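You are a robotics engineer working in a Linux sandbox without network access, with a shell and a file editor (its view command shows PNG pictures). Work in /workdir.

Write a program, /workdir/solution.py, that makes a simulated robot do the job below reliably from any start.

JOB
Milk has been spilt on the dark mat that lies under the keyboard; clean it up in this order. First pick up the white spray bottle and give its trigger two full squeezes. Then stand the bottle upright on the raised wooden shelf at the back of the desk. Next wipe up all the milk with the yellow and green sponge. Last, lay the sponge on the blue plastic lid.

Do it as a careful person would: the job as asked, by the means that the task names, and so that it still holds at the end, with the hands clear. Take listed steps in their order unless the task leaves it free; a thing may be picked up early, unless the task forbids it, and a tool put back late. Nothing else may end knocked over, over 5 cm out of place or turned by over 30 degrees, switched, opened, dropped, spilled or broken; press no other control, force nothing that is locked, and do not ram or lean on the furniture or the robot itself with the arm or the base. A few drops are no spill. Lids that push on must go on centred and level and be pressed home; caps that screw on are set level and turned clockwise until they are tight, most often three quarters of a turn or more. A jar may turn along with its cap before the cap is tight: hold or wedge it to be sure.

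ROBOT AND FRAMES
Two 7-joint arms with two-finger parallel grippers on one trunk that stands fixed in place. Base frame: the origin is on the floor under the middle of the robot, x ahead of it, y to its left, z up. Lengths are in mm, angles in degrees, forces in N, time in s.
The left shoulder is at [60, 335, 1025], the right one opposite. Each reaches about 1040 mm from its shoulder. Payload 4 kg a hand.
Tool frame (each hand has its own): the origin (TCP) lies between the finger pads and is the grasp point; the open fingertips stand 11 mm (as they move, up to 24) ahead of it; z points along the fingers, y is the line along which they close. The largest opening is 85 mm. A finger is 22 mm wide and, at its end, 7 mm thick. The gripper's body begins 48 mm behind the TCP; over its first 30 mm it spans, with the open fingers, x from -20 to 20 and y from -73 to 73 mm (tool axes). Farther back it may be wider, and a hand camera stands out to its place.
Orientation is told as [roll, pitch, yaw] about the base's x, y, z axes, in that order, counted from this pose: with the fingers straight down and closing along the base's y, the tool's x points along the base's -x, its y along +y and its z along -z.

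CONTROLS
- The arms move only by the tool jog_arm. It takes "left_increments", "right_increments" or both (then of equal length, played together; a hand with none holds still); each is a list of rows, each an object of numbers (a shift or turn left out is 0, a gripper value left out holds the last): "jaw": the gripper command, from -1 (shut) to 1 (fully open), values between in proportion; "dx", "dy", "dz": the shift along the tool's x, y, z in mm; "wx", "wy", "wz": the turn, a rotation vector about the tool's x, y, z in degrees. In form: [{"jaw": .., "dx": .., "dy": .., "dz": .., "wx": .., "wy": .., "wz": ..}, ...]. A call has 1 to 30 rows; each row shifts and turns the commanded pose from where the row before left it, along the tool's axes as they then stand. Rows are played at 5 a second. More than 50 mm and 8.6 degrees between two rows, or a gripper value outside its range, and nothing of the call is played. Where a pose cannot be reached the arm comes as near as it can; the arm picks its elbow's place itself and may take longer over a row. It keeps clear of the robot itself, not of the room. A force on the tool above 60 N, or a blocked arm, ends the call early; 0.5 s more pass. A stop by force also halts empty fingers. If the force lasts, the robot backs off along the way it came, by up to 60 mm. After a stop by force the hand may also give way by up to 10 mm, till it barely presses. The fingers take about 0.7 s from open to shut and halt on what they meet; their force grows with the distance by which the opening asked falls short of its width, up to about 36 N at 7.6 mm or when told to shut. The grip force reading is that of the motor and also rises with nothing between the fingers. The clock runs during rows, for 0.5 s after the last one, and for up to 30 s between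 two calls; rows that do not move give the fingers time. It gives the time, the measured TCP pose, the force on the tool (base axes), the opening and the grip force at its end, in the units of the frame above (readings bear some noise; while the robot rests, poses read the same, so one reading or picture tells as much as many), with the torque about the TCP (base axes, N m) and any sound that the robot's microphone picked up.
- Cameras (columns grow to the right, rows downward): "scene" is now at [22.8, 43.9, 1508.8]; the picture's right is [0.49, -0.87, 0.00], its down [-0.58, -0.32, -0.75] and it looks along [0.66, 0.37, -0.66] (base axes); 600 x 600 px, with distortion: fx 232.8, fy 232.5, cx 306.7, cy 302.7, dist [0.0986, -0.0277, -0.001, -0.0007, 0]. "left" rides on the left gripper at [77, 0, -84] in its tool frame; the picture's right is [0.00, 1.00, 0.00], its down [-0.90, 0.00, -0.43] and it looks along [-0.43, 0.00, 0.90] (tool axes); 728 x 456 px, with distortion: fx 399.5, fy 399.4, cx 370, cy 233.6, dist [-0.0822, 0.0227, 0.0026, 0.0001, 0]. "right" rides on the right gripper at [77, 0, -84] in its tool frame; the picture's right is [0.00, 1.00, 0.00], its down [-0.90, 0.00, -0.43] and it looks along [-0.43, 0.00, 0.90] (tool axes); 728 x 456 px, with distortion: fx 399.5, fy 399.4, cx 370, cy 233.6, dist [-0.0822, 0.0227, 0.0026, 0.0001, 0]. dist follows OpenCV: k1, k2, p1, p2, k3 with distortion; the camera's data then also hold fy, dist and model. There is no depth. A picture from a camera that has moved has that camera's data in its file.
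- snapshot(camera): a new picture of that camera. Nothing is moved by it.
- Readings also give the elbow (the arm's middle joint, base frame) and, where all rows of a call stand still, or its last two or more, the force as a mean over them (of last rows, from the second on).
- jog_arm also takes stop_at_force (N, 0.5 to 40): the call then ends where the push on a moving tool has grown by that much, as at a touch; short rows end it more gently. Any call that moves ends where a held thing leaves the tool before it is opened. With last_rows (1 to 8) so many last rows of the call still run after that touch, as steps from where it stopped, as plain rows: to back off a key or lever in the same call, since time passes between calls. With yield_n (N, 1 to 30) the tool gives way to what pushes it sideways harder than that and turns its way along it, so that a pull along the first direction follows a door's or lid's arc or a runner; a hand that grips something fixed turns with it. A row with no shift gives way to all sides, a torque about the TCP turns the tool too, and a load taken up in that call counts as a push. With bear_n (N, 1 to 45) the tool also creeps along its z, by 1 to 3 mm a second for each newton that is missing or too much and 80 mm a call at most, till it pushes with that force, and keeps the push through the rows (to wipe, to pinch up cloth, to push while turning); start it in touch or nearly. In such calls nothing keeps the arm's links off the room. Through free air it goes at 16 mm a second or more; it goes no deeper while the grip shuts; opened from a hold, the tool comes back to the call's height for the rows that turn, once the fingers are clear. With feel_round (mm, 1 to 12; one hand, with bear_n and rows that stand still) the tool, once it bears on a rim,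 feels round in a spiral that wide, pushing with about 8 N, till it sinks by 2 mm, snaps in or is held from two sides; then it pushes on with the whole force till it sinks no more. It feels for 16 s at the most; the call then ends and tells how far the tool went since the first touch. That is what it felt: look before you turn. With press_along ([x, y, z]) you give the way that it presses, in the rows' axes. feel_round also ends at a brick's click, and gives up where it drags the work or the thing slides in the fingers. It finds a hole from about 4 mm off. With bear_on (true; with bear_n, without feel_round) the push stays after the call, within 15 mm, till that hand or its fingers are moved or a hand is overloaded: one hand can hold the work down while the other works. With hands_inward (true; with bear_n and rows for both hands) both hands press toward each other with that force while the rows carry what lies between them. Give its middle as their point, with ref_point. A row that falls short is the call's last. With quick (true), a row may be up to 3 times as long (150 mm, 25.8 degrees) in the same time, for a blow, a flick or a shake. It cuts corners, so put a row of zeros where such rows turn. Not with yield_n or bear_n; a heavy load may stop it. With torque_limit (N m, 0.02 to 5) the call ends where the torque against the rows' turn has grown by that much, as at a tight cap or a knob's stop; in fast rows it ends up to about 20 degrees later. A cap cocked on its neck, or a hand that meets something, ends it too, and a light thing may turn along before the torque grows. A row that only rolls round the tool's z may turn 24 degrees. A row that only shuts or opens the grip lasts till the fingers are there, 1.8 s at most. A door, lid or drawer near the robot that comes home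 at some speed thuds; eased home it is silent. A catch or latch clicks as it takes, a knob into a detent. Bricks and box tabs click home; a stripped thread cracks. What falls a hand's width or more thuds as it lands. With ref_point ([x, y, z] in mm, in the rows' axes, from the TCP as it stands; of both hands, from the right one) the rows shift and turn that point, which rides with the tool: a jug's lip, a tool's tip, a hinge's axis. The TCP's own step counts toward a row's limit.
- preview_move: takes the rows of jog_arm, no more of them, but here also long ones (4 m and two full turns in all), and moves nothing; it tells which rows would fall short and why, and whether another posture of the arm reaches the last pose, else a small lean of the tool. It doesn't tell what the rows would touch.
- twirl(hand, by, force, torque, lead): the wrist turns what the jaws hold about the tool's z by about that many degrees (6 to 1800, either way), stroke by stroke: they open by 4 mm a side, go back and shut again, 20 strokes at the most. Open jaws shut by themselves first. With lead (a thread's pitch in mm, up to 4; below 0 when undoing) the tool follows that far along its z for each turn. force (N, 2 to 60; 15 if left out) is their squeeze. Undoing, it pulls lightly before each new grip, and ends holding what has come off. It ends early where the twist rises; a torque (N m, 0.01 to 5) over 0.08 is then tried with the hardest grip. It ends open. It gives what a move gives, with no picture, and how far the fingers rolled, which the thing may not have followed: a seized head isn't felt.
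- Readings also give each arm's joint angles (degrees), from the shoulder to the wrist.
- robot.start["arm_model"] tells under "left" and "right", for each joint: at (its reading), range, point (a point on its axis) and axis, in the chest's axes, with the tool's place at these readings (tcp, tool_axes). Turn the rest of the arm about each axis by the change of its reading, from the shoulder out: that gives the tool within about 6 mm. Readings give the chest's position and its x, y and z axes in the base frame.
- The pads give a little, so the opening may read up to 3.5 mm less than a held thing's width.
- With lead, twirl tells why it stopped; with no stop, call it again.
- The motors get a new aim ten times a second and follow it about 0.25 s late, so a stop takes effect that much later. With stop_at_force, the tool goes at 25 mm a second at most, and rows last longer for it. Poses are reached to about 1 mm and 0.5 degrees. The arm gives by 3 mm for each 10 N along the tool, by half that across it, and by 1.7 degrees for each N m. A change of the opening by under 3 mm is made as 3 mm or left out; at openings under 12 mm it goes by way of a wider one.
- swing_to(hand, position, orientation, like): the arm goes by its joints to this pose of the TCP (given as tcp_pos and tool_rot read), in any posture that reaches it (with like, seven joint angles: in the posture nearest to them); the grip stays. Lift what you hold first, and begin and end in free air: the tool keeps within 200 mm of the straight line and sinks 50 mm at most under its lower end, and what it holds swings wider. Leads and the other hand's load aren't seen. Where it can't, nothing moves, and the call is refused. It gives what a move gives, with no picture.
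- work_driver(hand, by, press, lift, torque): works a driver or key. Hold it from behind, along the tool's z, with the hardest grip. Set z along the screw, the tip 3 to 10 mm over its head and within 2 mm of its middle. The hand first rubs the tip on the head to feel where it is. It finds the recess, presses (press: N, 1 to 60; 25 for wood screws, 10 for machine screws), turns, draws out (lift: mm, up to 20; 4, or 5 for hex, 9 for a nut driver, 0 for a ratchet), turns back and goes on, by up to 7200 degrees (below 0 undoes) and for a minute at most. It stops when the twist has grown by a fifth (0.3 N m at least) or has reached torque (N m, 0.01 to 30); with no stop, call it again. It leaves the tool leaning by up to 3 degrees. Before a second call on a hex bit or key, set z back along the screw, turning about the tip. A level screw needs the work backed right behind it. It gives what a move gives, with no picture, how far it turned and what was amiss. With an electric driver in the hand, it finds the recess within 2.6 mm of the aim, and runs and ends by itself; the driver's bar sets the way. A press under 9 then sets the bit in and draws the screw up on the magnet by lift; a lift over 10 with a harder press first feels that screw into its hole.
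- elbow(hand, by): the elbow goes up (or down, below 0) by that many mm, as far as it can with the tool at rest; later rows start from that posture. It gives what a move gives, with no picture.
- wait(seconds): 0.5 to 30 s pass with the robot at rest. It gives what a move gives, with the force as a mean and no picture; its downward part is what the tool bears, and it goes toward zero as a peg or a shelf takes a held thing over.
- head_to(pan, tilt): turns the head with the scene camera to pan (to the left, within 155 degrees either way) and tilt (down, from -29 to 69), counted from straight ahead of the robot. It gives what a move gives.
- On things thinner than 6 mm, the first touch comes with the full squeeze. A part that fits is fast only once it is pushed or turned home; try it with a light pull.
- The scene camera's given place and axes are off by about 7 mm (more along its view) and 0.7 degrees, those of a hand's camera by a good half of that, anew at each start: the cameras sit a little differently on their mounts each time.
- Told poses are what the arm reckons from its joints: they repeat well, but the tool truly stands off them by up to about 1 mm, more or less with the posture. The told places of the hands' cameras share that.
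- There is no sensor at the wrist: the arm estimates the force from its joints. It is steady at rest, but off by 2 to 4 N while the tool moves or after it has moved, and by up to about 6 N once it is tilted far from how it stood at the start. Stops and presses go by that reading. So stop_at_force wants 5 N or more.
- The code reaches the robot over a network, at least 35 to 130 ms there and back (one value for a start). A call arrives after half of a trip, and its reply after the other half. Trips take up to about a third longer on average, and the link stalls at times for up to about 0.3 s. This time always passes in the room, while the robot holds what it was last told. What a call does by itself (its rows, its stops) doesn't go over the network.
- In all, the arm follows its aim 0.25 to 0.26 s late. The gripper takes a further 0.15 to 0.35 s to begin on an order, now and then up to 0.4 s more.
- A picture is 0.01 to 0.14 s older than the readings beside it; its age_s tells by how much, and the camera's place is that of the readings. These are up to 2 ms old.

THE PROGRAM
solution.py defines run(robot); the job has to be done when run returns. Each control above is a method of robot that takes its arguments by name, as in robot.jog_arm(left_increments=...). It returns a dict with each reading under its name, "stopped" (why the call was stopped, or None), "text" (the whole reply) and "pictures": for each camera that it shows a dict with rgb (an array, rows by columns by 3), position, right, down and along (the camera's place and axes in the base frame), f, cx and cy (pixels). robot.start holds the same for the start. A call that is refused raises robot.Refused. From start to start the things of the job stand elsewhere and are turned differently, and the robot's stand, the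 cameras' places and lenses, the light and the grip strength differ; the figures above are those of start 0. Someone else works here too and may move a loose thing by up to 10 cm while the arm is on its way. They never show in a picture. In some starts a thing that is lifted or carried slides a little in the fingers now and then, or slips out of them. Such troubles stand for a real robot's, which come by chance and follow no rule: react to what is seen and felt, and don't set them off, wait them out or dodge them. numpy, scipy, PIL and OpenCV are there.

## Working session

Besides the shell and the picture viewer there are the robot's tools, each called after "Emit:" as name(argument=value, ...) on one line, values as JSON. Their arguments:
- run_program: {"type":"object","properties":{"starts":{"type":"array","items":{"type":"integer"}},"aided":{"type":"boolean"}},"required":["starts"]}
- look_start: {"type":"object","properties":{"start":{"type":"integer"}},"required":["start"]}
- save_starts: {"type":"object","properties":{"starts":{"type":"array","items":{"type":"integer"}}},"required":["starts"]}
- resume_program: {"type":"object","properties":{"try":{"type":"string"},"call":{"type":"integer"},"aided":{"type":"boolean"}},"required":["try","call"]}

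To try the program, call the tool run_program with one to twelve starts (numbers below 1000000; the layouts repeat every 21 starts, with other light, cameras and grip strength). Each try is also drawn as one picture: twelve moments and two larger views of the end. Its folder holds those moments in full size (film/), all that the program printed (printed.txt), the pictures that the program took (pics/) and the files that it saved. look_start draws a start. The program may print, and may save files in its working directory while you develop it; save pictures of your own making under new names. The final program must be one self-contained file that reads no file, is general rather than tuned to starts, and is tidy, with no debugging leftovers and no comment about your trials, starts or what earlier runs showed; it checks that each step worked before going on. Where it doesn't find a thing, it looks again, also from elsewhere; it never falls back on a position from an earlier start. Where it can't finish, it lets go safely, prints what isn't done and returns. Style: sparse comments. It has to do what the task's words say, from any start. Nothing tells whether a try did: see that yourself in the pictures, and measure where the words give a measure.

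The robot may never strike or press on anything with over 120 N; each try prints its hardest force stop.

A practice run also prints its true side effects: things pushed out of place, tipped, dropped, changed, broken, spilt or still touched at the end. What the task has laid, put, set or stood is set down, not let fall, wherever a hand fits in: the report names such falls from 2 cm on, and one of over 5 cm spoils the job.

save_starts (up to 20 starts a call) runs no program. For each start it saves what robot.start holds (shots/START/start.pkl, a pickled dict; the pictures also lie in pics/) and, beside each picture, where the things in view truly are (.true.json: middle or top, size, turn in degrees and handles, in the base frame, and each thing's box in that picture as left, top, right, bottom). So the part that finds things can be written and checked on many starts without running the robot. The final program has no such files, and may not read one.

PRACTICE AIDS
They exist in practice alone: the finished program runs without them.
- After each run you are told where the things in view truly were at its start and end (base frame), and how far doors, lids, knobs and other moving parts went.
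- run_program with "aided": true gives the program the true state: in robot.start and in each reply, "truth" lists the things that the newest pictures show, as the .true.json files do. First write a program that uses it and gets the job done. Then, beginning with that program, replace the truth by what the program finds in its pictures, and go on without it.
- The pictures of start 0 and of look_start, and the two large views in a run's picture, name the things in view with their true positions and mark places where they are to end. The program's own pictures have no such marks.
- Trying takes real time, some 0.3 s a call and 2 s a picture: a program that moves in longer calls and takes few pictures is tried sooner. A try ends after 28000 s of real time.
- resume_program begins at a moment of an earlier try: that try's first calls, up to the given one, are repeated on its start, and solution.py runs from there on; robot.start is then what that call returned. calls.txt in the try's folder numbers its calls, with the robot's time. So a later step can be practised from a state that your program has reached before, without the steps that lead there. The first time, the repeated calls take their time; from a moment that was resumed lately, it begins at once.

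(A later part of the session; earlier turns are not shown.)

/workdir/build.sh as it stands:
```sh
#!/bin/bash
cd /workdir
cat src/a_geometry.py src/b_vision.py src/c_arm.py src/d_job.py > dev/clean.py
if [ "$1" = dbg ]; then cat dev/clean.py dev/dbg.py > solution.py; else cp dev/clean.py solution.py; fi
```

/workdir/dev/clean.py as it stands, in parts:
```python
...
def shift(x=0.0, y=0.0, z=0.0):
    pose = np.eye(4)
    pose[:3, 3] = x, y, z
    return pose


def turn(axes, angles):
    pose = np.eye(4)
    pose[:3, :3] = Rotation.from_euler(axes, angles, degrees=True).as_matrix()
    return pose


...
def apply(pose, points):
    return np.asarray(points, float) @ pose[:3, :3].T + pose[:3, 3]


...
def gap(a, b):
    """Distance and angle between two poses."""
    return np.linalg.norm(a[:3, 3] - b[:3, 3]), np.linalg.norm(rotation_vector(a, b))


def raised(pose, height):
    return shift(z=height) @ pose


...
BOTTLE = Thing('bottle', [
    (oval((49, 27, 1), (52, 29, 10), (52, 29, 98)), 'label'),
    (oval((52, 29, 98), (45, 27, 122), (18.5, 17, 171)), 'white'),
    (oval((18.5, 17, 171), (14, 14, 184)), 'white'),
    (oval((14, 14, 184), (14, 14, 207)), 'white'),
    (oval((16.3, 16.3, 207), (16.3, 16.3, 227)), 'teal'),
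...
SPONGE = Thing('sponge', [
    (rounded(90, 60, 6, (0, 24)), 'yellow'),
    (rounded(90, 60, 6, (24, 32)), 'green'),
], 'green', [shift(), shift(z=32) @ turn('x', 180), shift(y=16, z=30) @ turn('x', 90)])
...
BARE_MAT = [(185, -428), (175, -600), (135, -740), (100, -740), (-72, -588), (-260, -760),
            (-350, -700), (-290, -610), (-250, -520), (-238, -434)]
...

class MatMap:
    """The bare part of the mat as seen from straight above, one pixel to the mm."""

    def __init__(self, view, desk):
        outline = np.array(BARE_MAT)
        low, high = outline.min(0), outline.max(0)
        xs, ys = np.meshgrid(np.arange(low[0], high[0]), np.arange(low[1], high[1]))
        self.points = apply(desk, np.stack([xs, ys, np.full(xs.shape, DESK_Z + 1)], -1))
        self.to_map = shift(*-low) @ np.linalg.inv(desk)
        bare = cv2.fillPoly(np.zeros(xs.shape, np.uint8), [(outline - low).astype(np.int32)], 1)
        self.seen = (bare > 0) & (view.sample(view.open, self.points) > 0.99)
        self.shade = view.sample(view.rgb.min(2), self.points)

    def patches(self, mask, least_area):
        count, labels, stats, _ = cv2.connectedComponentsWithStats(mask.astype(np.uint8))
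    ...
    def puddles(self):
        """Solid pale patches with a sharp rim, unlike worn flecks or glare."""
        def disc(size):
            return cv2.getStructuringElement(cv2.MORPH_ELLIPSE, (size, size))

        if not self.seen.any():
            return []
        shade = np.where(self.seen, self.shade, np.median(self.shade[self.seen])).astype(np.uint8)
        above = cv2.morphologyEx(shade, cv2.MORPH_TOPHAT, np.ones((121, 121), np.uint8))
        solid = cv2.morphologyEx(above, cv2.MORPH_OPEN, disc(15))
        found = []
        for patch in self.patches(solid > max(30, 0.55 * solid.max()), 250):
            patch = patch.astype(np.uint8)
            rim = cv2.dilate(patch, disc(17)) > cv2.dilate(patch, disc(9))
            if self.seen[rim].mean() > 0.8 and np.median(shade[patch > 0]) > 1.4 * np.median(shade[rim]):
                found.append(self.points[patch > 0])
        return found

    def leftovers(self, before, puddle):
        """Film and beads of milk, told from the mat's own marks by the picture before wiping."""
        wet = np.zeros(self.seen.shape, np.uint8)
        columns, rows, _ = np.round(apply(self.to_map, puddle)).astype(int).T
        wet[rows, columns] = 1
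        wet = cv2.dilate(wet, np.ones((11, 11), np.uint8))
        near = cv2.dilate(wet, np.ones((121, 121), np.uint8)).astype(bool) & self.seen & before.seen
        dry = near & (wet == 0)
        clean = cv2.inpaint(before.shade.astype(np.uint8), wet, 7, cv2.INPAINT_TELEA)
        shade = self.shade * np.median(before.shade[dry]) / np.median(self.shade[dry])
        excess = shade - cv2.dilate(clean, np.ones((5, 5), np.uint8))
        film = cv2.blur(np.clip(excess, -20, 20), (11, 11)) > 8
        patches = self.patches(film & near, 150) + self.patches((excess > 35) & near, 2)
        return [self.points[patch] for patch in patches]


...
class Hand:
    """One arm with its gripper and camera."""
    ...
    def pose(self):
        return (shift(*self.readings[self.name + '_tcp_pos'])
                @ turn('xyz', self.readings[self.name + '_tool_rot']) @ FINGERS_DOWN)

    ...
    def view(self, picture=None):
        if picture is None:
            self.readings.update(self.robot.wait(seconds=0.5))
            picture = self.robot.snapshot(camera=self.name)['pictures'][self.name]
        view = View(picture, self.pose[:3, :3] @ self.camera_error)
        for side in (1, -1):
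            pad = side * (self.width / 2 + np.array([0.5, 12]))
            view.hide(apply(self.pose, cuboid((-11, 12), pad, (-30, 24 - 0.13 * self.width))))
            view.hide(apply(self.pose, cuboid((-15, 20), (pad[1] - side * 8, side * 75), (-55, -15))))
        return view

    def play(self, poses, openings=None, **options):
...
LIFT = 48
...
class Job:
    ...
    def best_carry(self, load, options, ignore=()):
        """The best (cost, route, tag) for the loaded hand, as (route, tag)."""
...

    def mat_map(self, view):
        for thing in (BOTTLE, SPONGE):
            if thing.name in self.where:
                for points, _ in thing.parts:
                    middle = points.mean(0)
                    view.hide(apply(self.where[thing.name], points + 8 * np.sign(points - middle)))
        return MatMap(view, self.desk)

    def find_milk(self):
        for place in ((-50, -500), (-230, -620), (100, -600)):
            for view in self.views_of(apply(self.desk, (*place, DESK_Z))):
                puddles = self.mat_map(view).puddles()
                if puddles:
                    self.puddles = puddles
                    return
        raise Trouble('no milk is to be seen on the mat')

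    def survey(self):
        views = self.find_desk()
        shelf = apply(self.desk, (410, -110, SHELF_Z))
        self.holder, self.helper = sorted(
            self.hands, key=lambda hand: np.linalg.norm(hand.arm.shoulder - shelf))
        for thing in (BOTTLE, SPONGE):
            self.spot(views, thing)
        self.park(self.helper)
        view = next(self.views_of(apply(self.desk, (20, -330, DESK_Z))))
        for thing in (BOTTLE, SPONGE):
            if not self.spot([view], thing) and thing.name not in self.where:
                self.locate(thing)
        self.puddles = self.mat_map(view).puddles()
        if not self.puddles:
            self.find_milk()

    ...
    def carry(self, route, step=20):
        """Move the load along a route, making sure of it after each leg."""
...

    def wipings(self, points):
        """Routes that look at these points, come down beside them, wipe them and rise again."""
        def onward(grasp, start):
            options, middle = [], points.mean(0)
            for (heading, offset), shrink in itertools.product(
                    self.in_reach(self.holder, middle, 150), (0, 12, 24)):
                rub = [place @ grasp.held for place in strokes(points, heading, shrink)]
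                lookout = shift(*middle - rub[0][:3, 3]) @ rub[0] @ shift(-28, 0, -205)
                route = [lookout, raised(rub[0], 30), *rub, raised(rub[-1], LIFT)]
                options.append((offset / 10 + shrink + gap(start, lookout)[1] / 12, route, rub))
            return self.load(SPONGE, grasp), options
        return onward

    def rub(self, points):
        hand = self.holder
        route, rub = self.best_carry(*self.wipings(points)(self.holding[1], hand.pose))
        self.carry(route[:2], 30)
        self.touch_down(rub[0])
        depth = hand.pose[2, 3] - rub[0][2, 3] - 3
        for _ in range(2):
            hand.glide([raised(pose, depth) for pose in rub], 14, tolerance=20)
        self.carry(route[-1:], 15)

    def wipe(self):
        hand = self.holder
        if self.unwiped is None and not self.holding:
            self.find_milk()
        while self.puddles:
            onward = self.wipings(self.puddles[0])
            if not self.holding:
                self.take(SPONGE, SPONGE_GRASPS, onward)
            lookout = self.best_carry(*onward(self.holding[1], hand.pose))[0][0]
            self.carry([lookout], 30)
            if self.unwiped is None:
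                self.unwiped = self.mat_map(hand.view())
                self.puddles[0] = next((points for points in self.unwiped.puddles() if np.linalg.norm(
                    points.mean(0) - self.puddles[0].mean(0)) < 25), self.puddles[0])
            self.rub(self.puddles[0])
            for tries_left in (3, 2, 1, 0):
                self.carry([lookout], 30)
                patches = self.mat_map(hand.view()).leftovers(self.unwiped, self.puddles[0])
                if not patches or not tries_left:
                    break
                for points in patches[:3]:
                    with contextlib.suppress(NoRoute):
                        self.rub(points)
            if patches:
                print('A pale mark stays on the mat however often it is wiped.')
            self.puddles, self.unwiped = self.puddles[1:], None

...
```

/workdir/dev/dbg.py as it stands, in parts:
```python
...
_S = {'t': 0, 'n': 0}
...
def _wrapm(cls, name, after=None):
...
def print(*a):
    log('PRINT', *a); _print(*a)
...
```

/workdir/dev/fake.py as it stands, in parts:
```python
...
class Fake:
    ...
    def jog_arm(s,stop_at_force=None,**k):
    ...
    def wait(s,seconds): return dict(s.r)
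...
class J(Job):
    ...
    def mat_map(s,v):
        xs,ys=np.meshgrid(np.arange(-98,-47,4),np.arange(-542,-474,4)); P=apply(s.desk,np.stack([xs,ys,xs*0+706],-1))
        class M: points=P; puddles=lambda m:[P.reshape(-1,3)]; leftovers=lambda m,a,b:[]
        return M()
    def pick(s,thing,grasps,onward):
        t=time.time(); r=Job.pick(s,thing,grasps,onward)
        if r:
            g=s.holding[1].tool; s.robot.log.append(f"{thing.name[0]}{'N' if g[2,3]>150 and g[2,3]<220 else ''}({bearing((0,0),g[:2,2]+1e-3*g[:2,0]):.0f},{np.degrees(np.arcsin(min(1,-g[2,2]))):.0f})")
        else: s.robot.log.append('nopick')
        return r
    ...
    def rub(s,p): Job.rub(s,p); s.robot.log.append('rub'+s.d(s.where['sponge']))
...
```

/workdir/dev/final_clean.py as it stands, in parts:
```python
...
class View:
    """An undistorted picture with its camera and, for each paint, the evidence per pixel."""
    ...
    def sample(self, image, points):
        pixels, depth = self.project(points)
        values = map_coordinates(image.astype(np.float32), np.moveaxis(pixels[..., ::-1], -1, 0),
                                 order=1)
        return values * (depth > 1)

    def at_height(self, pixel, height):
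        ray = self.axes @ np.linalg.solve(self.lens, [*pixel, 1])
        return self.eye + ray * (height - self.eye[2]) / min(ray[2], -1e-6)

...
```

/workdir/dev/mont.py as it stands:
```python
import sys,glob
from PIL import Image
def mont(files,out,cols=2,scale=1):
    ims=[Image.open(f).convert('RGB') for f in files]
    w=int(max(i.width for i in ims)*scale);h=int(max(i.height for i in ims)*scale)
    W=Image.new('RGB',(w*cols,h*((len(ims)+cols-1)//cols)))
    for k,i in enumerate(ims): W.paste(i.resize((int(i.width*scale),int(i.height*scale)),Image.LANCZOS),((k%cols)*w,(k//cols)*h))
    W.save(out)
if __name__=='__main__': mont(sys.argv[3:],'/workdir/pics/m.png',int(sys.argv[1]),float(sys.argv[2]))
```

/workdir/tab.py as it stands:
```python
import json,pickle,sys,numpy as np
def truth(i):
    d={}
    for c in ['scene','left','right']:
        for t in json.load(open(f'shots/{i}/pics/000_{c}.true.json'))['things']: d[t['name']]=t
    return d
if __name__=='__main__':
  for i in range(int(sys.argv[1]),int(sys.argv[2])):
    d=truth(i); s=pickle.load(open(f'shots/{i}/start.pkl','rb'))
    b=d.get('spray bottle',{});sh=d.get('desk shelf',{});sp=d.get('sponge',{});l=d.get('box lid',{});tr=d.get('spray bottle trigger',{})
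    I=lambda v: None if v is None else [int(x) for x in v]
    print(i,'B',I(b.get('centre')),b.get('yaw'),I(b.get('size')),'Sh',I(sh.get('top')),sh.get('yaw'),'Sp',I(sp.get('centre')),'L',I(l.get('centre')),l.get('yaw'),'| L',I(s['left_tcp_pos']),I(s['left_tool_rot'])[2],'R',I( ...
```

View /workdir/pics/m.png

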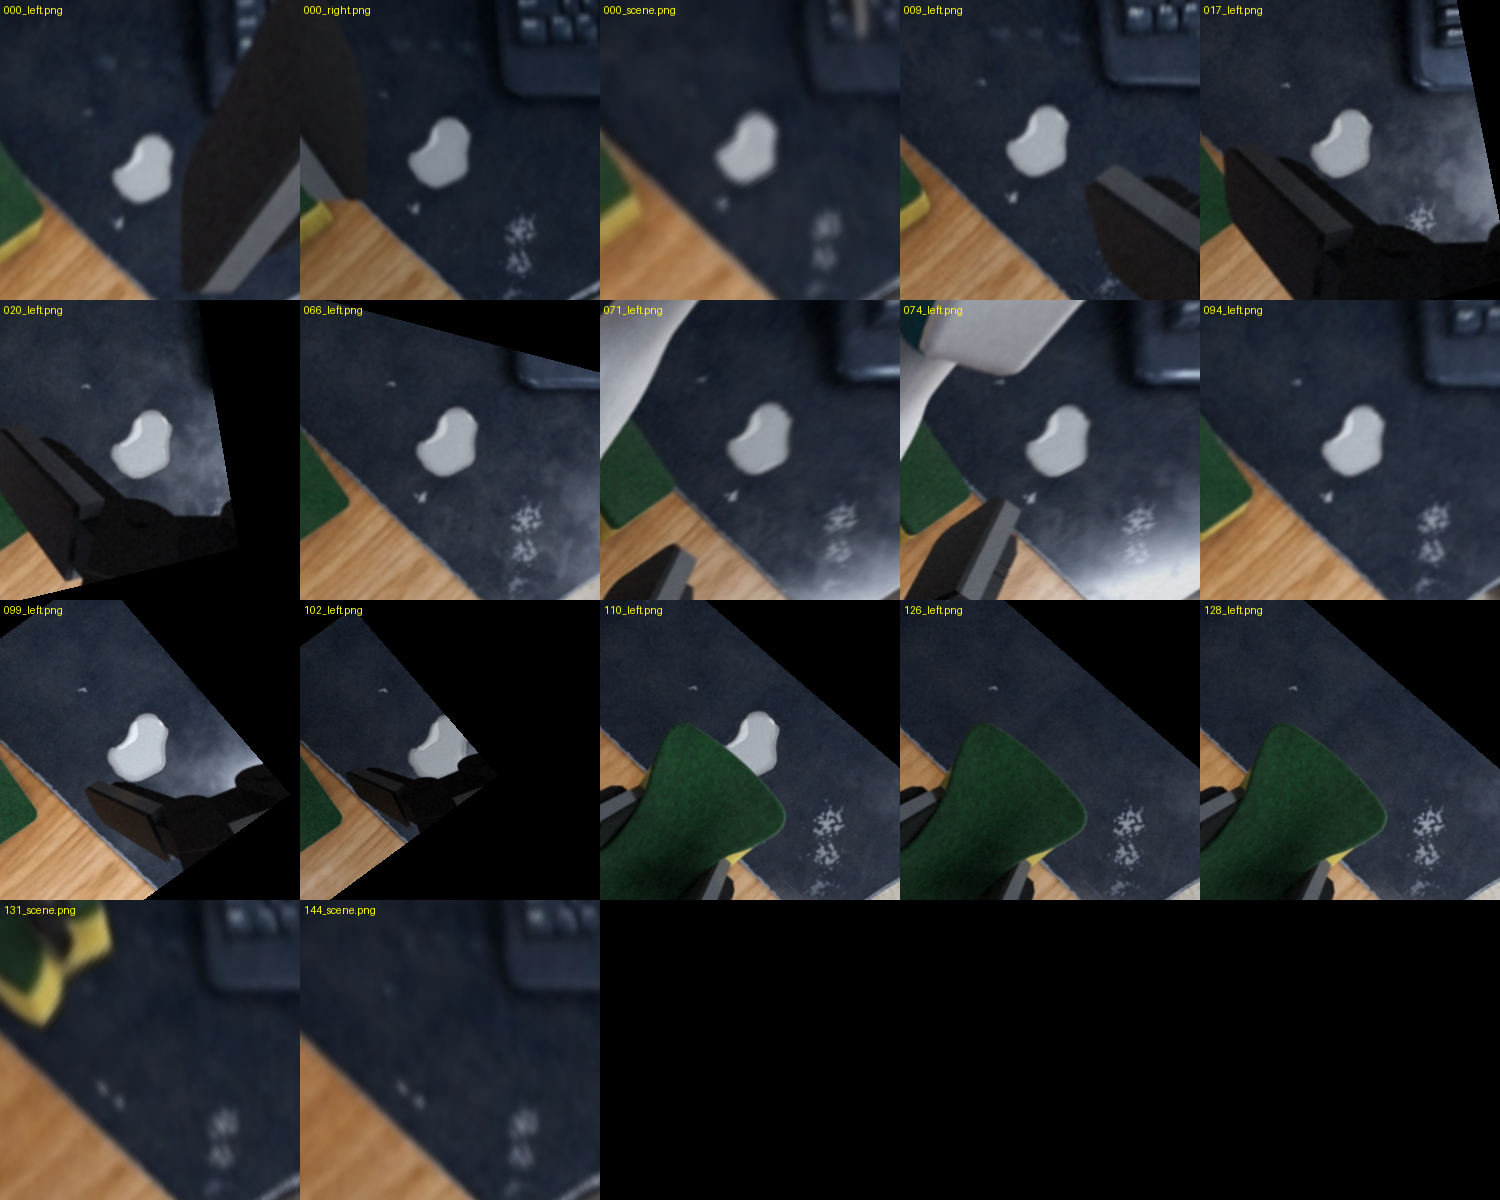

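```bash
cd /workdir; cat > dev/topall.py <<'EOF'
import glob, json, sys, numpy as np
from PIL import Image, ImageDraw
import importlib.util
spec=importlib.util.spec_from_file_location('s','/workdir/dev/final_clean.py'); S=importlib.util.module_from_spec(spec); spec.loader.exec_module(S)
def load(p):
    d=json.load(open(p[:-4]+'.json')); d['rgb']=np.array(Image.open(p).convert('RGB')); return d
tiles=[]
for r in sorted(sum([glob.glob(f'/workdir/runs/{t}_*') for t in sys.argv[1:]],[])):
    ps=sorted(glob.glob(f'{r}/pics/*.png'))
    before=S.View(load(ps[-7])); c=before.at_height((366,125),706)
    xs,ys=np.meshgrid(np.arange(120,-120,-1.),np.arange(120,-120,-1.),indexing='ij')
    pts=c+np.stack([xs,ys,0*xs],-1)
    v=S.View(load(ps[-1]))
    im=Image.fromarray(np.clip(np.stack([v.sample(v.rgb[...,k],pts) for k in range(3)],-1)*1.8,0,255).astype(np.uint8))
    ImageDraw.Draw(im).text((4,4),r.split('/')[-1],fill=(255,255,0)); tiles.append(im)
W=Image.new('RGB',(1440,240*((len(tiles)+5)//6)))
for k,t in enumerate(tiles): W.paste(t,((k%6)*240,(k//6)*240))
W.save('/workdir/pics/m.png'); print(len(tiles))
EOF
python3 dev/topall.py 022 023; cat dev/dbg.py
```

```text
24


# ======================================================== dev logging
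import time as _time, traceback as _tb
np.set_printoptions(precision=1, suppress=True, linewidth=200)
_L = []
_T = {}
_S = {'t': 0, 'n': 0}
def log(*a):
    with open('log.txt', 'a') as f:
        f.write(f"[{_S['n']} {_S['t']:.0f}s] " + ' '.join(str(x) for x in a) + '\n')
def _truth(r):
    for t in r.get('truth') or []:
        o = _T.get(t['name'])
        if o and t['name'] in ('spray bottle', 'sponge', 'box lid') and np.linalg.norm(np.subtract(o['centre'], t['centre'])) > 8 and t['name'].split()[-1] not in _S.setdefault('touched', set()):
            log('MOVED', t['name'], o['centre'], t['centre'])
        _T[t['name']] = t
def _tpose(name):
    t = _T.get({'bottle': 'spray bottle', 'sponge': 'sponge', 'lid': 'box lid'}[name])
    if t is None: return None
    if name == 'bottle': return shift(t['centre'][0], t['centre'][1], t['centre'][2] - 135) @ turn('z', t.get('yaw', 0)) @ shift(3)
    if name == 'sponge':
        if 'corners' not in t: return shift(*t['centre'])
        k = np.array(t['corners']); e1, e2 = k[1] - k[0], k[2] - k[1]; e = e1 if np.linalg.norm(e1) > np.linalg.norm(e2) else e2
        return shift(t['centre'][0], t['centre'][1], t['centre'][2] - 16) @ turn('z', bearing((0, 0), e))
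    return shift(*t['centre'][:2], 705) @ turn('z', t['yaw'])
def _fmt(p): return f"{p[:3, 3]} h{heading_of(p):.0f} up{np.degrees(np.arccos(np.clip(p[2, 2], -1, 1))):.0f}"
class _Proxy:
    def __init__(s, robot):
        s._r = robot; s.start = robot.start; s.Refused = robot.Refused; _truth(robot.start); s.pics = 0
    def __getattr__(s, name):
        f = getattr(s._r, name)
        def call(**k):
            _S['n'] += 1
            try: r = f(**k)
            except s._r.Refused as e:
                log('  REFUSED', name, str(e)[:300]); raise
            _S['t'] = r.get('time', _S['t']); _truth(r)
            h = k.get('hand') or next((x.split('_')[0] for x in k if x.endswith('_increments')), None)
            if h:
                rows = k.get(h + '_increments') or []
                snd = [l for l in r['text'].split('\n') if 'sound' in l.lower() or 'heard' in l.lower()]
                log('  ', name[:5], h[0], len(rows) or '', {a: b for a, b in k.items() if a in ('stop_at_force', 'bear_n')} or '', rows and 'jaw' in rows[-1] and f"jaw{(rows[-1]['jaw'] + 1) * 42.5:.0f}" or '',
                    np.array(r[h + '_tcp_pos']), 'F', np.array(r[h + '_ft_force']), 'w', r[h + '_grip_width'], 'g', r[h + '_grip_force'], ('STOP ' + r['stopped']) if r['stopped'] else '', snd or '', '|q', np.round(r[h + '_joint angles']).astype(int))
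                if 'short' in r['text'] or 'near as' in r['text']: log('TEXT', r['text'][:400].replace(chr(10), ' / '))
                if rows and abs(rows[-1].get('jaw', 9) - (38 / 42.5 - 1)) < 1e-6 and 'truth' in s.start: call2 = s.snapshot(camera=h)
            elif name == 'wait' and k['seconds'] > 0.6: log('PRINT recheck', [(r[h + '_grip_width'], r[h + '_grip_force']) for h in ('left', 'right')])
            elif name == 'snapshot': log('   snap', k['camera'], 'trigger', _T.get('spray bottle trigger', {}).get('now'))
            return r
        return call
def _wrapm(cls, name, after=None):
    f = getattr(cls, name)
    def g(s, *a, **k):
        if not after: log(name, *[x.name for x in a if isinstance(x, (Thing, Hand))])
        t = _time.process_time()
        r = f(s, *a, **k)
        if after: after(s, r, *a)
        return r
    setattr(cls, name, g)
for _n in 'survey spray shelve wipe lay_sponge finish pick place release rise park let_go squeeze rub find_milk touch_down'.split():
    if hasattr(Job, _n): _wrapm(Job, _n)
_wrapm(Job, 'approach', lambda s, r, thing, g: (r and _S.setdefault('touched', set()).add(thing.name), r or log('approach FAILED')))
_wrapm(Job, 'find_lid', lambda s, r: log('lid', _fmt(s.where['lid'])))
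def _spot(s, r, views, thing):
    t = _tpose(thing.name); p = s.where.get(thing.name)
    e = ''
    if r and t is not None:
        sym = 360 if thing is BOTTLE else 180
        e = f"err {(p - t)[:3, 3]} {(heading_of(p) - heading_of(t) + sym / 2) % sym - sym / 2:.1f}"
    log('spot', thing.name, _fmt(p) if r else 'NONE', e)
_wrapm(Job, 'spot', _spot)
_wrapm(Job, 'find_desk', lambda s, r: log('desk', _fmt(s.desk), 'lid', _fmt(s.where['lid']), 'cam', [h.camera_error for h in s.hands]))
_wrapm(MatMap, 'puddles', lambda s, r: log('puddles', [(len(p), p.mean(0)) for p in r]))
_wrapm(MatMap, 'leftovers', lambda s, r, *a: log('leftovers', [(len(p), p.mean(0)) for p in r]))
_hp = hanging_pose
def hanging_pose(view, expected):
    r = _hp(view, expected)
    log('hanging', None if r is None else (_fmt(r), 'vs expected', (r - expected)[:3, 3], round(gap(r, expected)[1], 1)), 'true', _T.get('spray bottle', {}).get('centre'))
    return r
_print = print
def print(*a):
    log('PRINT', *a); _print(*a)
_run = run
def run(robot):
    t = _time.process_time()
    try: _run(_Proxy(robot))
    except Exception:
        log(_tb.format_exc()); _print(_tb.format_exc()[-600:])
    try: robot.head_to(pan=100, tilt=0)
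    except Exception: pass
    log('END cpu', round(_time.process_time() - t))
```

View /workdir/pics/m.png

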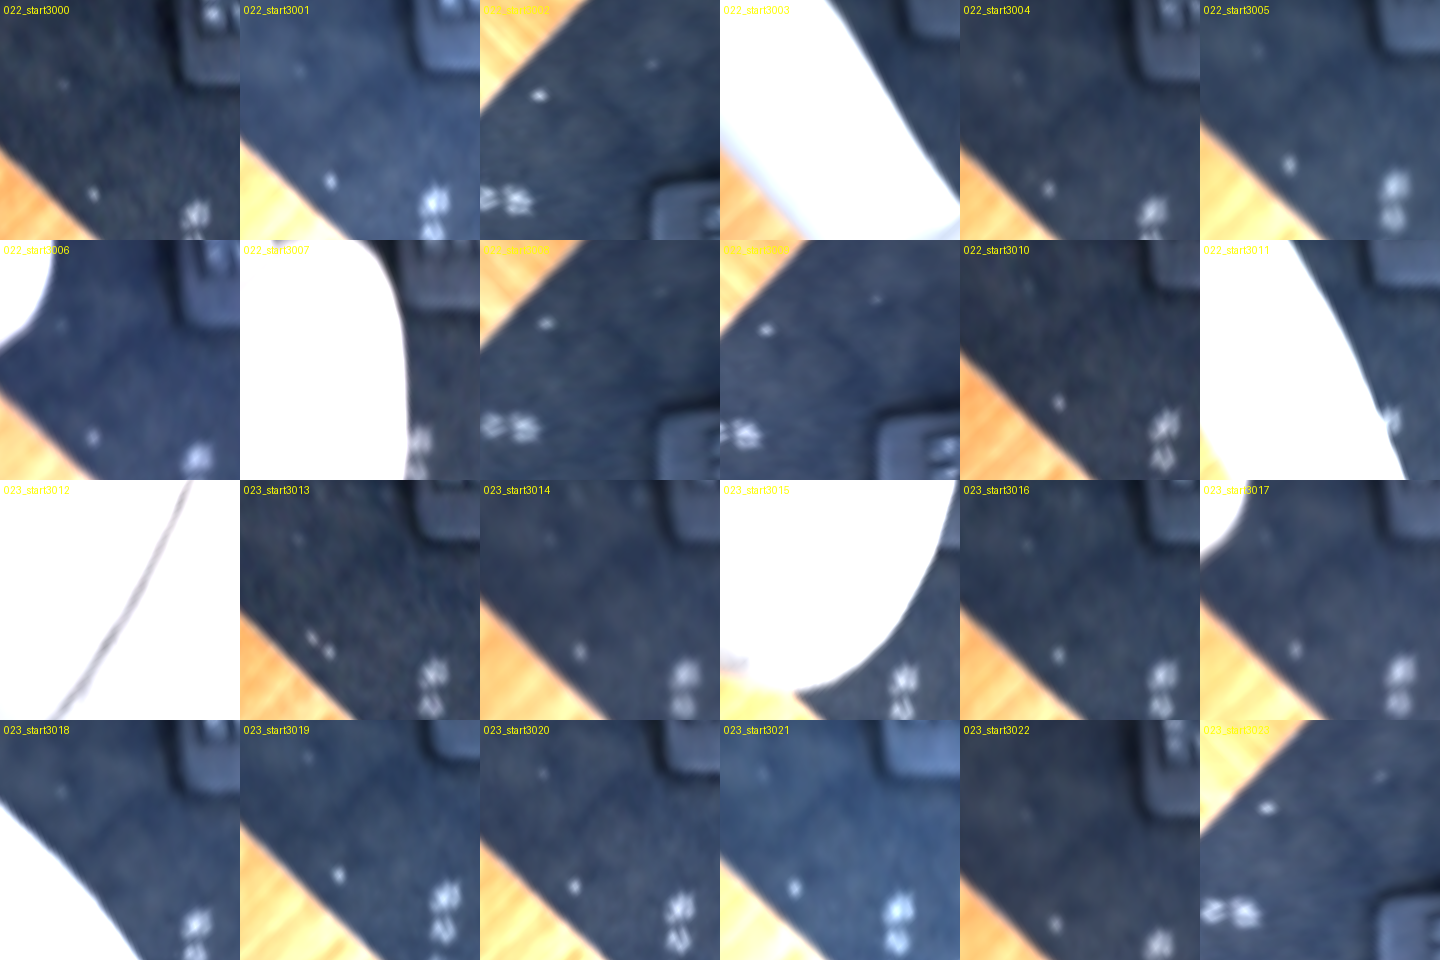

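```bash
cd /workdir; sed -n 88,106p runs/023_start3013/calls.txt; cat > solution.py <<'EOF'
def run(robot):
    print(robot.start['left_tcp_pos'], robot.start['left_tool_rot'])
    for d in (-30, -30, -30):
        robot.jog_arm(left_increments=[{'dx': d}])
        robot.wait(seconds=0.5)
        robot.snapshot(camera='left')
EOF
```

```text
88 162.4 s jog_arm
89 164.2 s jog_arm
90 168.2 s jog_arm
91 174.8 s jog_arm
92 181.4 s jog_arm
93 188.0 s jog_arm
94 194.6 s jog_arm
95 195.3 s jog_arm
96 196.8 s jog_arm
97 198.5 s jog_arm
98 199.6 s wait
99 199.7 s snapshot
100 200.9 s wait
101 201.0 s snapshot
102 202.4 s head_to
103 203.5 s wait
104 203.6 s snapshot
105 209.0 s jog_arm
106 210.4 s jog_arm
```

Emit:
resume_program(try="023_start3013", call=99, aided=true)

```text
start 3013: the program ran to its end; ended at 206 s after 9 calls; force stops 0; side effects: sponge is still touched; picture: runs/025_start3013/film.png
truly, at the start (base frame, mm): spray bottle middle [769.0, 514.0, 840.0], turned -166.0 degrees; spray bottle trigger middle [804.0, 523.0, 930.0], turned to -0.0 degrees (shut 0.0, open 20.0); desk shelf top [813.0, 828.0, 915.0], turned -45.0 degrees; sponge middle [706.0, 372.0, 721.0]; box lid middle [438.0, 622.0, 717.0], turned 45.0 degrees
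truly, at the end (base frame, mm): spray bottle middle [770.0, 807.0, 1050.0], turned -143.0 degrees; sponge middle [620.0, 321.0, 836.0]; box lid middle [438.0, 622.0, 717.0], turned 45.0 degrees; control key middle [852.0, 119.0, 726.0], slid to -0.0 (shut 0.0, open 4.0); shift key middle [872.0, 113.0, 727.0], slid to -0.0 (shut 0.0, open 4.0); function key middle [855.0, 92.0, 726.0], slid to -0.0 (shut 0.0, open 4.0); caps lock key middle [891.0, 119.0, 728.0], slid to -0.0 (shut 0.0, open 4.0); alt key middle [857.0, 69.0, 726.0], slid to -0.0 (shut 0.0, open 4.0); tab key middle [909.0, 123.0, 729.0], slid to -0.0 (shut 0.0, open 4.0); desk pad middle [903.0, -30.0, 696.0], turned -45.0 degrees; letter b key middle [881.0, 7.0, 727.0], slid to -0.0 (shut 0.0, open 4.0); space key middle [863.0, -9.0, 726.0], slid to -0.0 (shut 0.0, open 4.0); loudspeaker volume knob middle [1026.0, 473.0, 825.0], turned to 0.0 degrees (shut 0.0, open 270.0); letter n key middle [883.0, -12.0, 727.0], slid to -0.0 (shut 0.0, open 4.0); letter h key middle [901.0, -1.0, 728.0], slid to -0.0 (shut 0.0, open 4.0)
truly, parts that move: spray bottle trigger turns from 0 (shut) to 20 (open) degrees: -0 at the start, -0 to 20 on the way, -0 at the end; loudspeaker volume knob turns from 0 (shut) to 270 (open) degrees: 0 at the start, 0 to 0 on the way, 0 at the end; control key slides from 0 (shut) to 4 (open) mm: -0 at the start, -0 to -0 on the way, -0 at the end; shift key slides from 0 (shut) to 4 (open) mm: -0 at the start, -0 to -0 on the way, -0 at the end; function key slides from 0 (shut) to 4 (open) mm: -0 at the start, -0 to -0 on the way, -0 at the end; caps lock key slides from 0 (shut) to 4 (open) mm: -0 at the start, -0 to -0 on the way, -0 at the end; tab key slides from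 0 (shut) to 4 (open) mm: -0 at the start, -0 to -0 on the way, -0 at the end; letter z key slides from 0 (shut) to 4 (open) mm: -0 at the start, -0 to -0 on the way, -0 at the end
[681.4, 267.6, 889.1] [0.0, 19.9, 139.2]
```

```bash
cd /workdir; ./build.sh; d=$(ls -d runs/025_*); python3 dev/mont.py 2 1 $(ls $d/pics/*.png | tail -4)
```

```text
(no output)
```

View /workdir/pics/m.png

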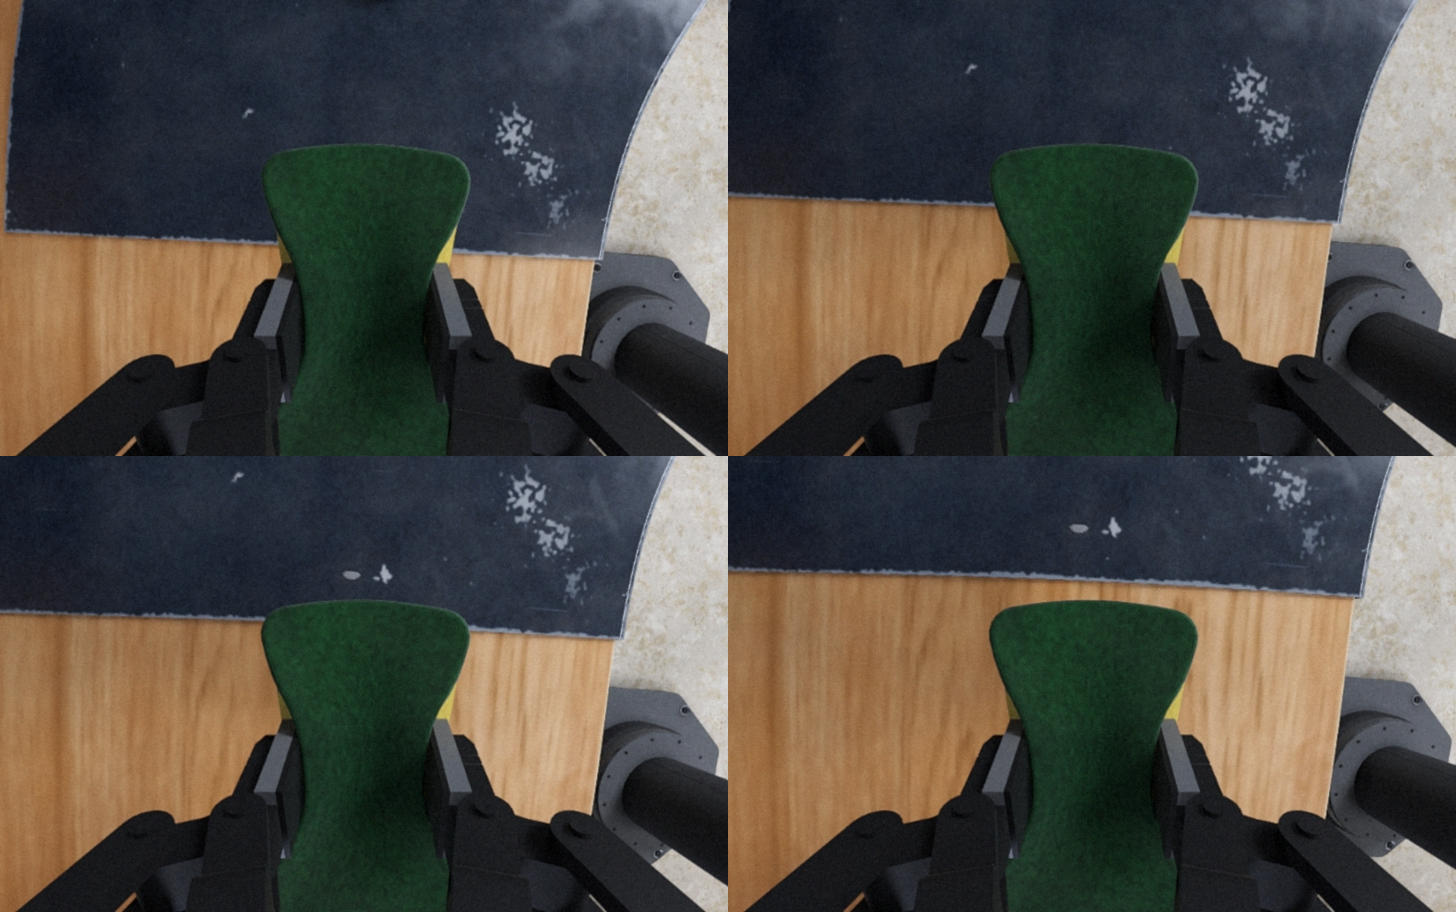

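```bash
cd /workdir; cp -r src dev/src_before_scan; python3 - <<'EOF'
from dev.ed import *
sub(B, '''    """The bare part of the mat as seen from straight above, one pixel to the mm."""

    def __init__(self, view, desk):
        outline = np.array(BARE_MAT)
        low, high = outline.min(0), outline.max(0)
''', '''    """The bare mat and the wood beside it as seen from straight above, one pixel to the mm."""

    def __init__(self, views, desk):
        outline = np.array(BARE_MAT)
        low, high = outline.min(0), outline.max(0) + (0, 60)
''')
sub(B, '''        self.seen = (bare > 0) & (view.sample(view.open, self.points) > 0.99)
        self.shade = view.sample(view.rgb.min(2), self.points)
''', '''        sights = np.array([view.sample(view.open, self.points) > 0.99 for view in views])
        shades = np.array([view.sample(view.rgb.min(2), self.points) for view in views])
        self.seen = sights.any(0) & ((bare > 0) | (ys > outline[-1, 1]))
        self.mat = self.seen & (bare > 0)
        self.shade = (shades * sights).sum(0) / np.maximum(sights.sum(0), 1)
''')
sub(B, '''        if not self.seen.any():
            return []
        shade = np.where(self.seen, self.shade, np.median(self.shade[self.seen])).astype(np.uint8)
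''', '''        if not self.mat.any():
            return []
        shade = np.where(self.mat, self.shade, np.median(self.shade[self.mat])).astype(np.uint8)
''')
sub(B, "if self.seen[rim].mean() > 0.8 and", "if self.mat[rim].mean() > 0.8 and")
sub(B, '''        near = cv2.dilate(wet, np.ones((121, 121), np.uint8)).astype(bool) & self.seen & before.seen
        dry = near & (wet == 0)
''', '''        near = cv2.dilate(wet, np.ones((141, 141), np.uint8)).astype(bool) & self.seen & before.seen
        dry = near & self.mat & (wet == 0)
''')
sub(B, "patches = self.patches(film & near, 150) +", "patches = self.patches(film & near & self.mat, 150) +")

sub(D, '''    def mat_map(self, view):
        for thing in (BOTTLE, SPONGE):
''', '''    def masked(self, view):
        """The view without what bottle and sponge cover."""
        for thing in (BOTTLE, SPONGE):
''')
sub(D, "        return MatMap(view, self.desk)\n", "        return view\n")
sub(D, "puddles = self.mat_map(view).puddles()\n                if puddles", "puddles = MatMap([self.masked(view)], self.desk).puddles()\n                if puddles")
sub(D, "self.puddles = self.mat_map(view).puddles()", "self.puddles = MatMap([self.masked(view)], self.desk).puddles()")
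sub(D, '''    def wipings(self, points):
        """Routes that look at these points, come down beside them, wipe them and rise again."""
''', '''    def wipings(self, points, backs=(0,)):
        """Routes that look at these points from so far back, come down, wipe them and rise again."""
''')
sub(D, '''                lookout = shift(*middle - rub[0][:3, 3]) @ rub[0] @ shift(-28, 0, -205)
                route = [lookout, raised(rub[0], 30), *rub, raised(rub[-1], LIFT)]
                options.append((offset / 10 + shrink + gap(start, lookout)[1] / 12, route, rub))
            return self.load(SPONGE, grasp), options
        return onward
''', '''                above = shift(*middle - rub[0][:3, 3]) @ rub[0] @ shift(-28, 0, -205)
                lookouts = [shift(*apply(turn('z', heading), (-back, 0, 0))) @ above for back in backs]
                route = [*lookouts, raised(rub[0], 30), *rub, raised(rub[-1], LIFT)]
                options.append((offset / 10 + shrink + gap(start, above)[1] / 12, route, rub))
            return self.load(SPONGE, grasp), options
        return onward

    def scan(self, lookouts):
        """Map the mat from several places, since the sponge hides a part of it from each."""
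        views = []
        for lookout in lookouts:
            self.carry([lookout], 30)
            views.append(self.masked(self.holder.view()))
        return MatMap(views, self.desk)
''')
sub(D, '''        hand = self.holder
        if self.unwiped is None and not self.holding:
            self.find_milk()
        while self.puddles:
            onward = self.wipings(self.puddles[0])
''', '''        hand, backs = self.holder, (100, 50, 0)
        if self.unwiped is None and not self.holding:
            self.find_milk()
        while self.puddles:
            onward = self.wipings(self.puddles[0], backs)
''')
sub(D, '''            lookout = self.best_carry(*onward(self.holding[1], hand.pose))[0][0]
            self.carry([lookout], 30)
            if self.unwiped is None:
                self.unwiped = self.mat_map(hand.view())
''', '''            lookouts = self.best_carry(*onward(self.holding[1], hand.pose))[0][:len(backs)]
            if self.unwiped is None:
                self.unwiped = self.scan(lookouts)
''')
sub(D, '''                self.carry([lookout], 30)
                patches = self.mat_map(hand.view()).leftovers(self.unwiped, self.puddles[0])
''', '''                patches = self.scan(lookouts).leftovers(self.unwiped, self.puddles[0])
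''')
EOF
grep -n "mat_map\|\.seen" src/*.py; awk 'length>108' src/*.py; cat dev/fake.py | head -120
```

```text
src/b_vision.py:297:        self.seen = sights.any(0) & ((bare > 0) | (ys > outline[-1, 1]))
src/b_vision.py:298:        self.mat = self.seen & (bare > 0)
src/b_vision.py:325:        wet = np.zeros(self.seen.shape, np.uint8)
src/b_vision.py:329:        near = cv2.dilate(wet, np.ones((141, 141), np.uint8)).astype(bool) & self.seen & before.seen
# kinematic stand-in for the robot: checks planning only
import sys,pickle,time,os,traceback
os.environ['OMP_NUM_THREADS']='1'; os.chdir('/workdir'); sys.path.insert(0,'/workdir')
exec(open('dev/clean.py').read())
from tab import truth
cv2.setNumThreads(1)
def tbottle(t): return shift(t['centre'][0],t['centre'][1],t['centre'][2]-135)@turn('z',t['yaw'])@shift(3)
def tsponge(t):
    k=np.array(t['corners']); e1,e2=k[1]-k[0],k[2]-k[1]; e=e1 if np.linalg.norm(e1)>np.linalg.norm(e2) else e2
    return shift(t['centre'][0],t['centre'][1],705)@turn('z',bearing((0,0),e))
class Fake:
    class Refused(Exception): pass
    def __init__(s,i,seed):
        s.start=pickle.load(open(f'shots/{i}/start.pkl','rb')); s.r=dict(s.start); s.A={h:Arm(s.start['arm_model'][h],shift(*s.start['chest position'])) for h in('left','right')}
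        T=truth(i); s.D=shift(*T['box lid']['centre'][:2])@turn('z',T['box lid']['yaw']); s.w={'bottle':tbottle(T['spray bottle']),'sponge':tsponge(T['sponge']),'lid':raised(s.D,705)}
        if seed:
            g=np.random.default_rng(seed*100+i); base=dict(s.w)
            while 1:
                for k in('bottle','sponge'): s.w[k]=shift(*g.uniform(-70,70,2))@base[k]@turn('z',g.uniform(0,360))
                b,p=[apply(np.linalg.inv(s.D),s.w[k][:3,3]) for k in('bottle','sponge')]
                if -200<b[0]<215 and b[1]<-205 and p[0]>-215 and p[1]<-200 and p[1]>-400 and np.linalg.norm(b-p)>130: break
        s.n=0; s.log=[]
        if seed: s.log.append('B%s S%s'%(np.round(b[:2]),np.round(p[:2])))
    def set(s,h,q,T=None):
        T=s.A[h].forward(q[None])[0][0] if T is None else T; s.r[h+'_joint angles']=q; s.r[h+'_tcp_pos']=T[:3,3]; s.r[h+'_tool_rot']=Rotation.from_matrix((T@FINGERS_DOWN)[:3,:3]).as_euler('xyz',degrees=True)
    def jog_arm(s,stop_at_force=None,**k):
        s.n+=1; (key,rows),=k.items(); h=key.split('_')[0]; T0=T=shift(*s.r[h+'_tcp_pos'])@turn('xyz',s.r[h+'_tool_rot'])@FINGERS_DOWN; P=[]
        for r in rows:
            assert np.linalg.norm([r['dx'],r['dy'],r['dz']])<=50 and np.linalg.norm([r['wx'],r['wy'],r['wz']])<=8.6
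            M=shift(r['dx'],r['dy'],r['dz']); M[:3,:3]=Rotation.from_rotvec([r['wx'],r['wy'],r['wz']],degrees=True).as_matrix(); T=T@M; P.append(T)
            if 'jaw' in r:
                w=(r['jaw']+1)*42.5; s.r[h+'_grip_width'],s.r[h+'_grip_force']=(28,30) if w<1 else (38,7) if abs(w-36)<.1 else (49,30) if abs(w-38)<.1 else (w,0)
        stop=None
        if stop_at_force==5: P[-1]=raised(P[-1],12); stop='touch'
        q,m=s.A[h].follow(s.r[h+'_joint angles'],T0,P,Obstacles([block(shift(z=-5000),(0,0,0),(1,1,1))]),NO_LOAD,True)
        if not np.isfinite(m[0]): s.log.append('JOGFAIL')
        s.set(h,q[0],P[-1]); return dict(s.r,stopped=stop,text='click')
    def wait(s,seconds): return dict(s.r)
    def swing_to(s,hand,position,orientation,like): s.n+=1; s.set(hand,np.array(like)); return dict(s.r,stopped=None)
class J(Job):
    def find_desk(s): s.desk=s.robot.D; s.where['lid']=s.robot.w['lid']; return []
    def spot(s,views,thing):
        if thing.name not in s.where: s.where[thing.name]=s.robot.w[thing.name]
        return True
    def find_lid(s): pass
    def scene_view(s,*a): return None
    def mat_map(s,v):
        xs,ys=np.meshgrid(np.arange(-98,-47,4),np.arange(-542,-474,4)); P=apply(s.desk,np.stack([xs,ys,xs*0+706],-1))
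        class M: points=P; puddles=lambda m:[P.reshape(-1,3)]; leftovers=lambda m,a,b:[]
        return M()
    def pick(s,thing,grasps,onward):
        t=time.time(); r=Job.pick(s,thing,grasps,onward)
        if r:
            g=s.holding[1].tool; s.robot.log.append(f"{thing.name[0]}{'N' if g[2,3]>150 and g[2,3]<220 else ''}({bearing((0,0),g[:2,2]+1e-3*g[:2,0]):.0f},{np.degrees(np.arcsin(min(1,-g[2,2]))):.0f})")
        else: s.robot.log.append('nopick')
        return r
    def d(s,T): p=np.linalg.inv(s.desk)@T; return f'{p[0,3]:.0f},{p[1,3]:.0f},{heading_of(p):.0f}'
    def place(s,sp): n=s.holding[0].name; Job.place(s,sp); s.robot.log.append('>'+s.d(s.where[n]))
    def squeeze(s,p,side):
        if not s.squeezes: B=s.where['bottle']; s.robot.log.append('ST['+s.d(B)+f' miss {wrap(heading_of(B)-bearing(s.puddles[0].mean(0),B[:3,3])):.0f}]')
        Job.squeeze(s,p,side)
    def rub(s,p): Job.rub(s,p); s.robot.log.append('rub'+s.d(s.where['sponge']))
    def rise(s,h): s.robot.log.append('RISE'); Job.rise(s,h)
Hand.view=lambda s,p=None:None
hanging_pose=lambda v,e:e
mounting_error=lambda v,t:np.zeros(3)
class View:
    def __init__(s,*a): pass
def one(a):
    r=Fake(*a); t=time.time(); job=J(r)
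    try:
        for st in(job.survey,job.spray,job.shelve,job.wipe,job.lay_sponge,job.finish):
            for k in range(6):
                try: st(); break
                except Trouble as e:
                    if k==5: raise
                    r.log.append(f'RETRY({e})'); job.let_go()
    except Trouble as e: r.log.append(f'TROUBLE {st.__name__} {e}')
    except Exception: r.log.append(traceback.format_exc())
    return f'{a} {time.time()-t:.0f}s n{r.n} '+' '.join(r.log)
if __name__=='__main__':
    import multiprocessing as mp
    L=eval(sys.argv[1])
    with mp.Pool(2) as p:
        for x in p.imap(one,L): print(x,flush=True)
```

```bash
cd /workdir; python3 - <<'EOF'
s=open('dev/fake.py').read()
old=s[s.index("    def mat_map(s,v):"):s.index("    def pick(s,thing")]
s=s.replace(old,"    def masked(s,v): return v\n")
s=s.replace("Hand.view=lambda","""class MatMap:
    def __init__(m,views,desk):
        xs,ys=np.meshgrid(np.arange(-104,-41,4),np.arange(-544,-472,4)); m.points=apply(desk,np.stack([xs,ys,xs*0+706],-1))
    def puddles(m): return [m.points.reshape(-1,3)]
    def leftovers(m,a,b): return []
Hand.view=lambda""")
open('dev/fake.py','w').write(s)
s=open('dev/dbg.py').read()
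s=s.replace("_hp = hanging_pose","""def _savemap(s, r, *a):
    _S['m'] = _S.get('m', 0) + 1
    cv2.imwrite(f"map{_S['m']}.png", np.where(r.seen, np.clip(r.shade * 1.5, 0, 255), 0).astype(np.uint8))
_wrapm(Job, 'scan', _savemap)
_hp = hanging_pose""")
open('dev/dbg.py','w').write(s)
EOF
./build.sh dbg; time python3 dev/fake.py "[(i,0) for i in range(21)]" | cut -c1-230
```

```text
(0, 0) 4s n84 b(0,60) ST[-50,-240,65 miss -20] >-80,-260,40 bN(-160,15) >360,-110,100 s(0,55) rub-140,-542,-79 >0,-35,20
(1, 0) 4s n78 b(180,75) ST[10,-240,73 miss 0] >10,-260,80 bN(180,15) >385,-30,140 s(0,55) rub-140,-489,-94 >0,-70,-140
(2, 0) 4s n74 b(180,75) ST[10,-290,69 miss 0] >10,-305,80 bN(180,15) >410,-110,140 s(180,70) rub-145,-501,-83 >-0,-70,-80
(3, 0) 5s n93 b(0,50) ST[-50,-20,87 miss 0] >10,-215,20 bN(-140,15) >410,-110,80 s(180,55) rub-140,-534,-84 >0,-35,20
(4, 0) 4s n85 b(180,75) ST[-50,-240,85 miss 0] >-80,-260,80 bN(160,15) >410,-110,160 s(180,55) rub-140,-536,-83 >-0,-35,80
(5, 0) 6s n88 b(180,75) ST[10,-90,79 miss 0] >10,-260,100 bN(180,15) >385,-110,140 s(0,70) rub-149,-512,-104 >0,-70,-100
(6, 0) 6s n92 b(180,60) ST[-50,-20,87 miss 0] >55,-260,120 bN(160,15) >410,-110,160 s(0,45) rub-120,-457,-119 >-70,-0,-60
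(7, 0) 5s n91 b(0,75) ST[-50,-240,65 miss -20] >-35,-260,40 bN(-160,15) >360,-110,100 s(0,55) rub-140,-489,-94 >0,-70,-140
(8, 0) 4s n80 b(0,75) ST[10,-240,53 miss -20] >-35,-215,20 bN(-140,15) >385,-110,80 s(0,55) rub-140,-534,-84 >0,-35,20
(9, 0) 5s n76 b(0,75) ST[10,-240,53 miss -20] >-35,-260,20 bN(-140,15) >385,-110,80 s(0,55) rub-140,-534,-84 >0,-35,20
(10, 0) 6s n79 b(180,60) ST[-50,-240,85 miss 0] >-80,-260,100 bN(180,15) >385,-110,160 s(180,70) rub-143,-499,-85 >0,-70,-80
(11, 0) 4s n74 b(180,90) ST[10,-240,73 miss 0] >-35,-260,80 bN(180,15) >385,-110,140 s(180,70) rub-148,-506,-78 >0,-70,-80
(12, 0) 5s n95 b(0,90) ST[-50,-290,84 miss 0] >-125,-260,80 bN(160,15) >410,-110,140 s(180,70) rub-153,-518,-68 >-0,-35,20
(13, 0) 5s n109 nopick bN(-120,15) >145,-305,80 b(180,60) ST[-50,-290,84 miss -0] >-80,-305,80 bN(160,15) >410,-110,140 s(180,70) rub-153,-517,-68 >-0,-35,20
(14, 0) 4s n87 b(0,50) ST[-50,-20,67 miss -20] >-35,-215,20 bN(-140,15) >410,-110,80 s(180,55) rub-140,-534,-84 >0,-35,20
(15, 0) 5s n88 b(180,90) ST[-50,-240,85 miss 0] >-125,-260,80 bN(160,15) >385,-110,160 s(180,55) rub-144,-500,-84 >0,-35,20
(16, 0) 5s n87 b(0,75) ST[-50,-240,65 miss -20] >-35,-260,60 bN(180,15) >385,-110,120 s(180,70) rub-140,-544,-78 >0,-70,-80
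(17, 0) 5s n90 b(0,60) ST[-50,-240,65 miss -20] >10,-260,40 bN(-160,15) >410,-110,100 s(180,70) rub-135,-560,-68 >-0,-35,20
(18, 0) 5s n85 b(0,75) ST[-50,-240,65 miss -20] >-35,-215,20 bN(-140,15) >360,-110,100 s(180,55) rub-140,-542,-79 >0,-35,20
(19, 0) 4s n79 b(180,90) ST[-170,-290,114 miss 0] >-170,-305,100 bN(140,15) >385,-110,180 s(0,55) rub-140,-491,-93 >0,-70,-140
(20, 0) 6s n86 b(180,75) ST[10,-90,79 miss 0] >10,-260,100 bN(180,15) >410,-110,160 s(0,55) rub-120,-457,-119 >-35,-70,-80
real	0m54.736s
user	1m42.243s
sys	0m0.154s
```

```bash
cd /workdir; cat >> solution.py <<'EOF'


_rub = Job.rub
def _partial(s, points):
    if not _S.get('partial') and _S['odd']:
        _S['partial'] = True
        ahead = points @ s.holder.pose[:3, 0]
        points = points[ahead > np.percentile(ahead, 62)]
    _rub(s, points)
Job.rub = _partial
_run2 = run
def run(robot):
    _S['odd'] = True
    _run2(robot)
EOF
```

```text
(no output)
```

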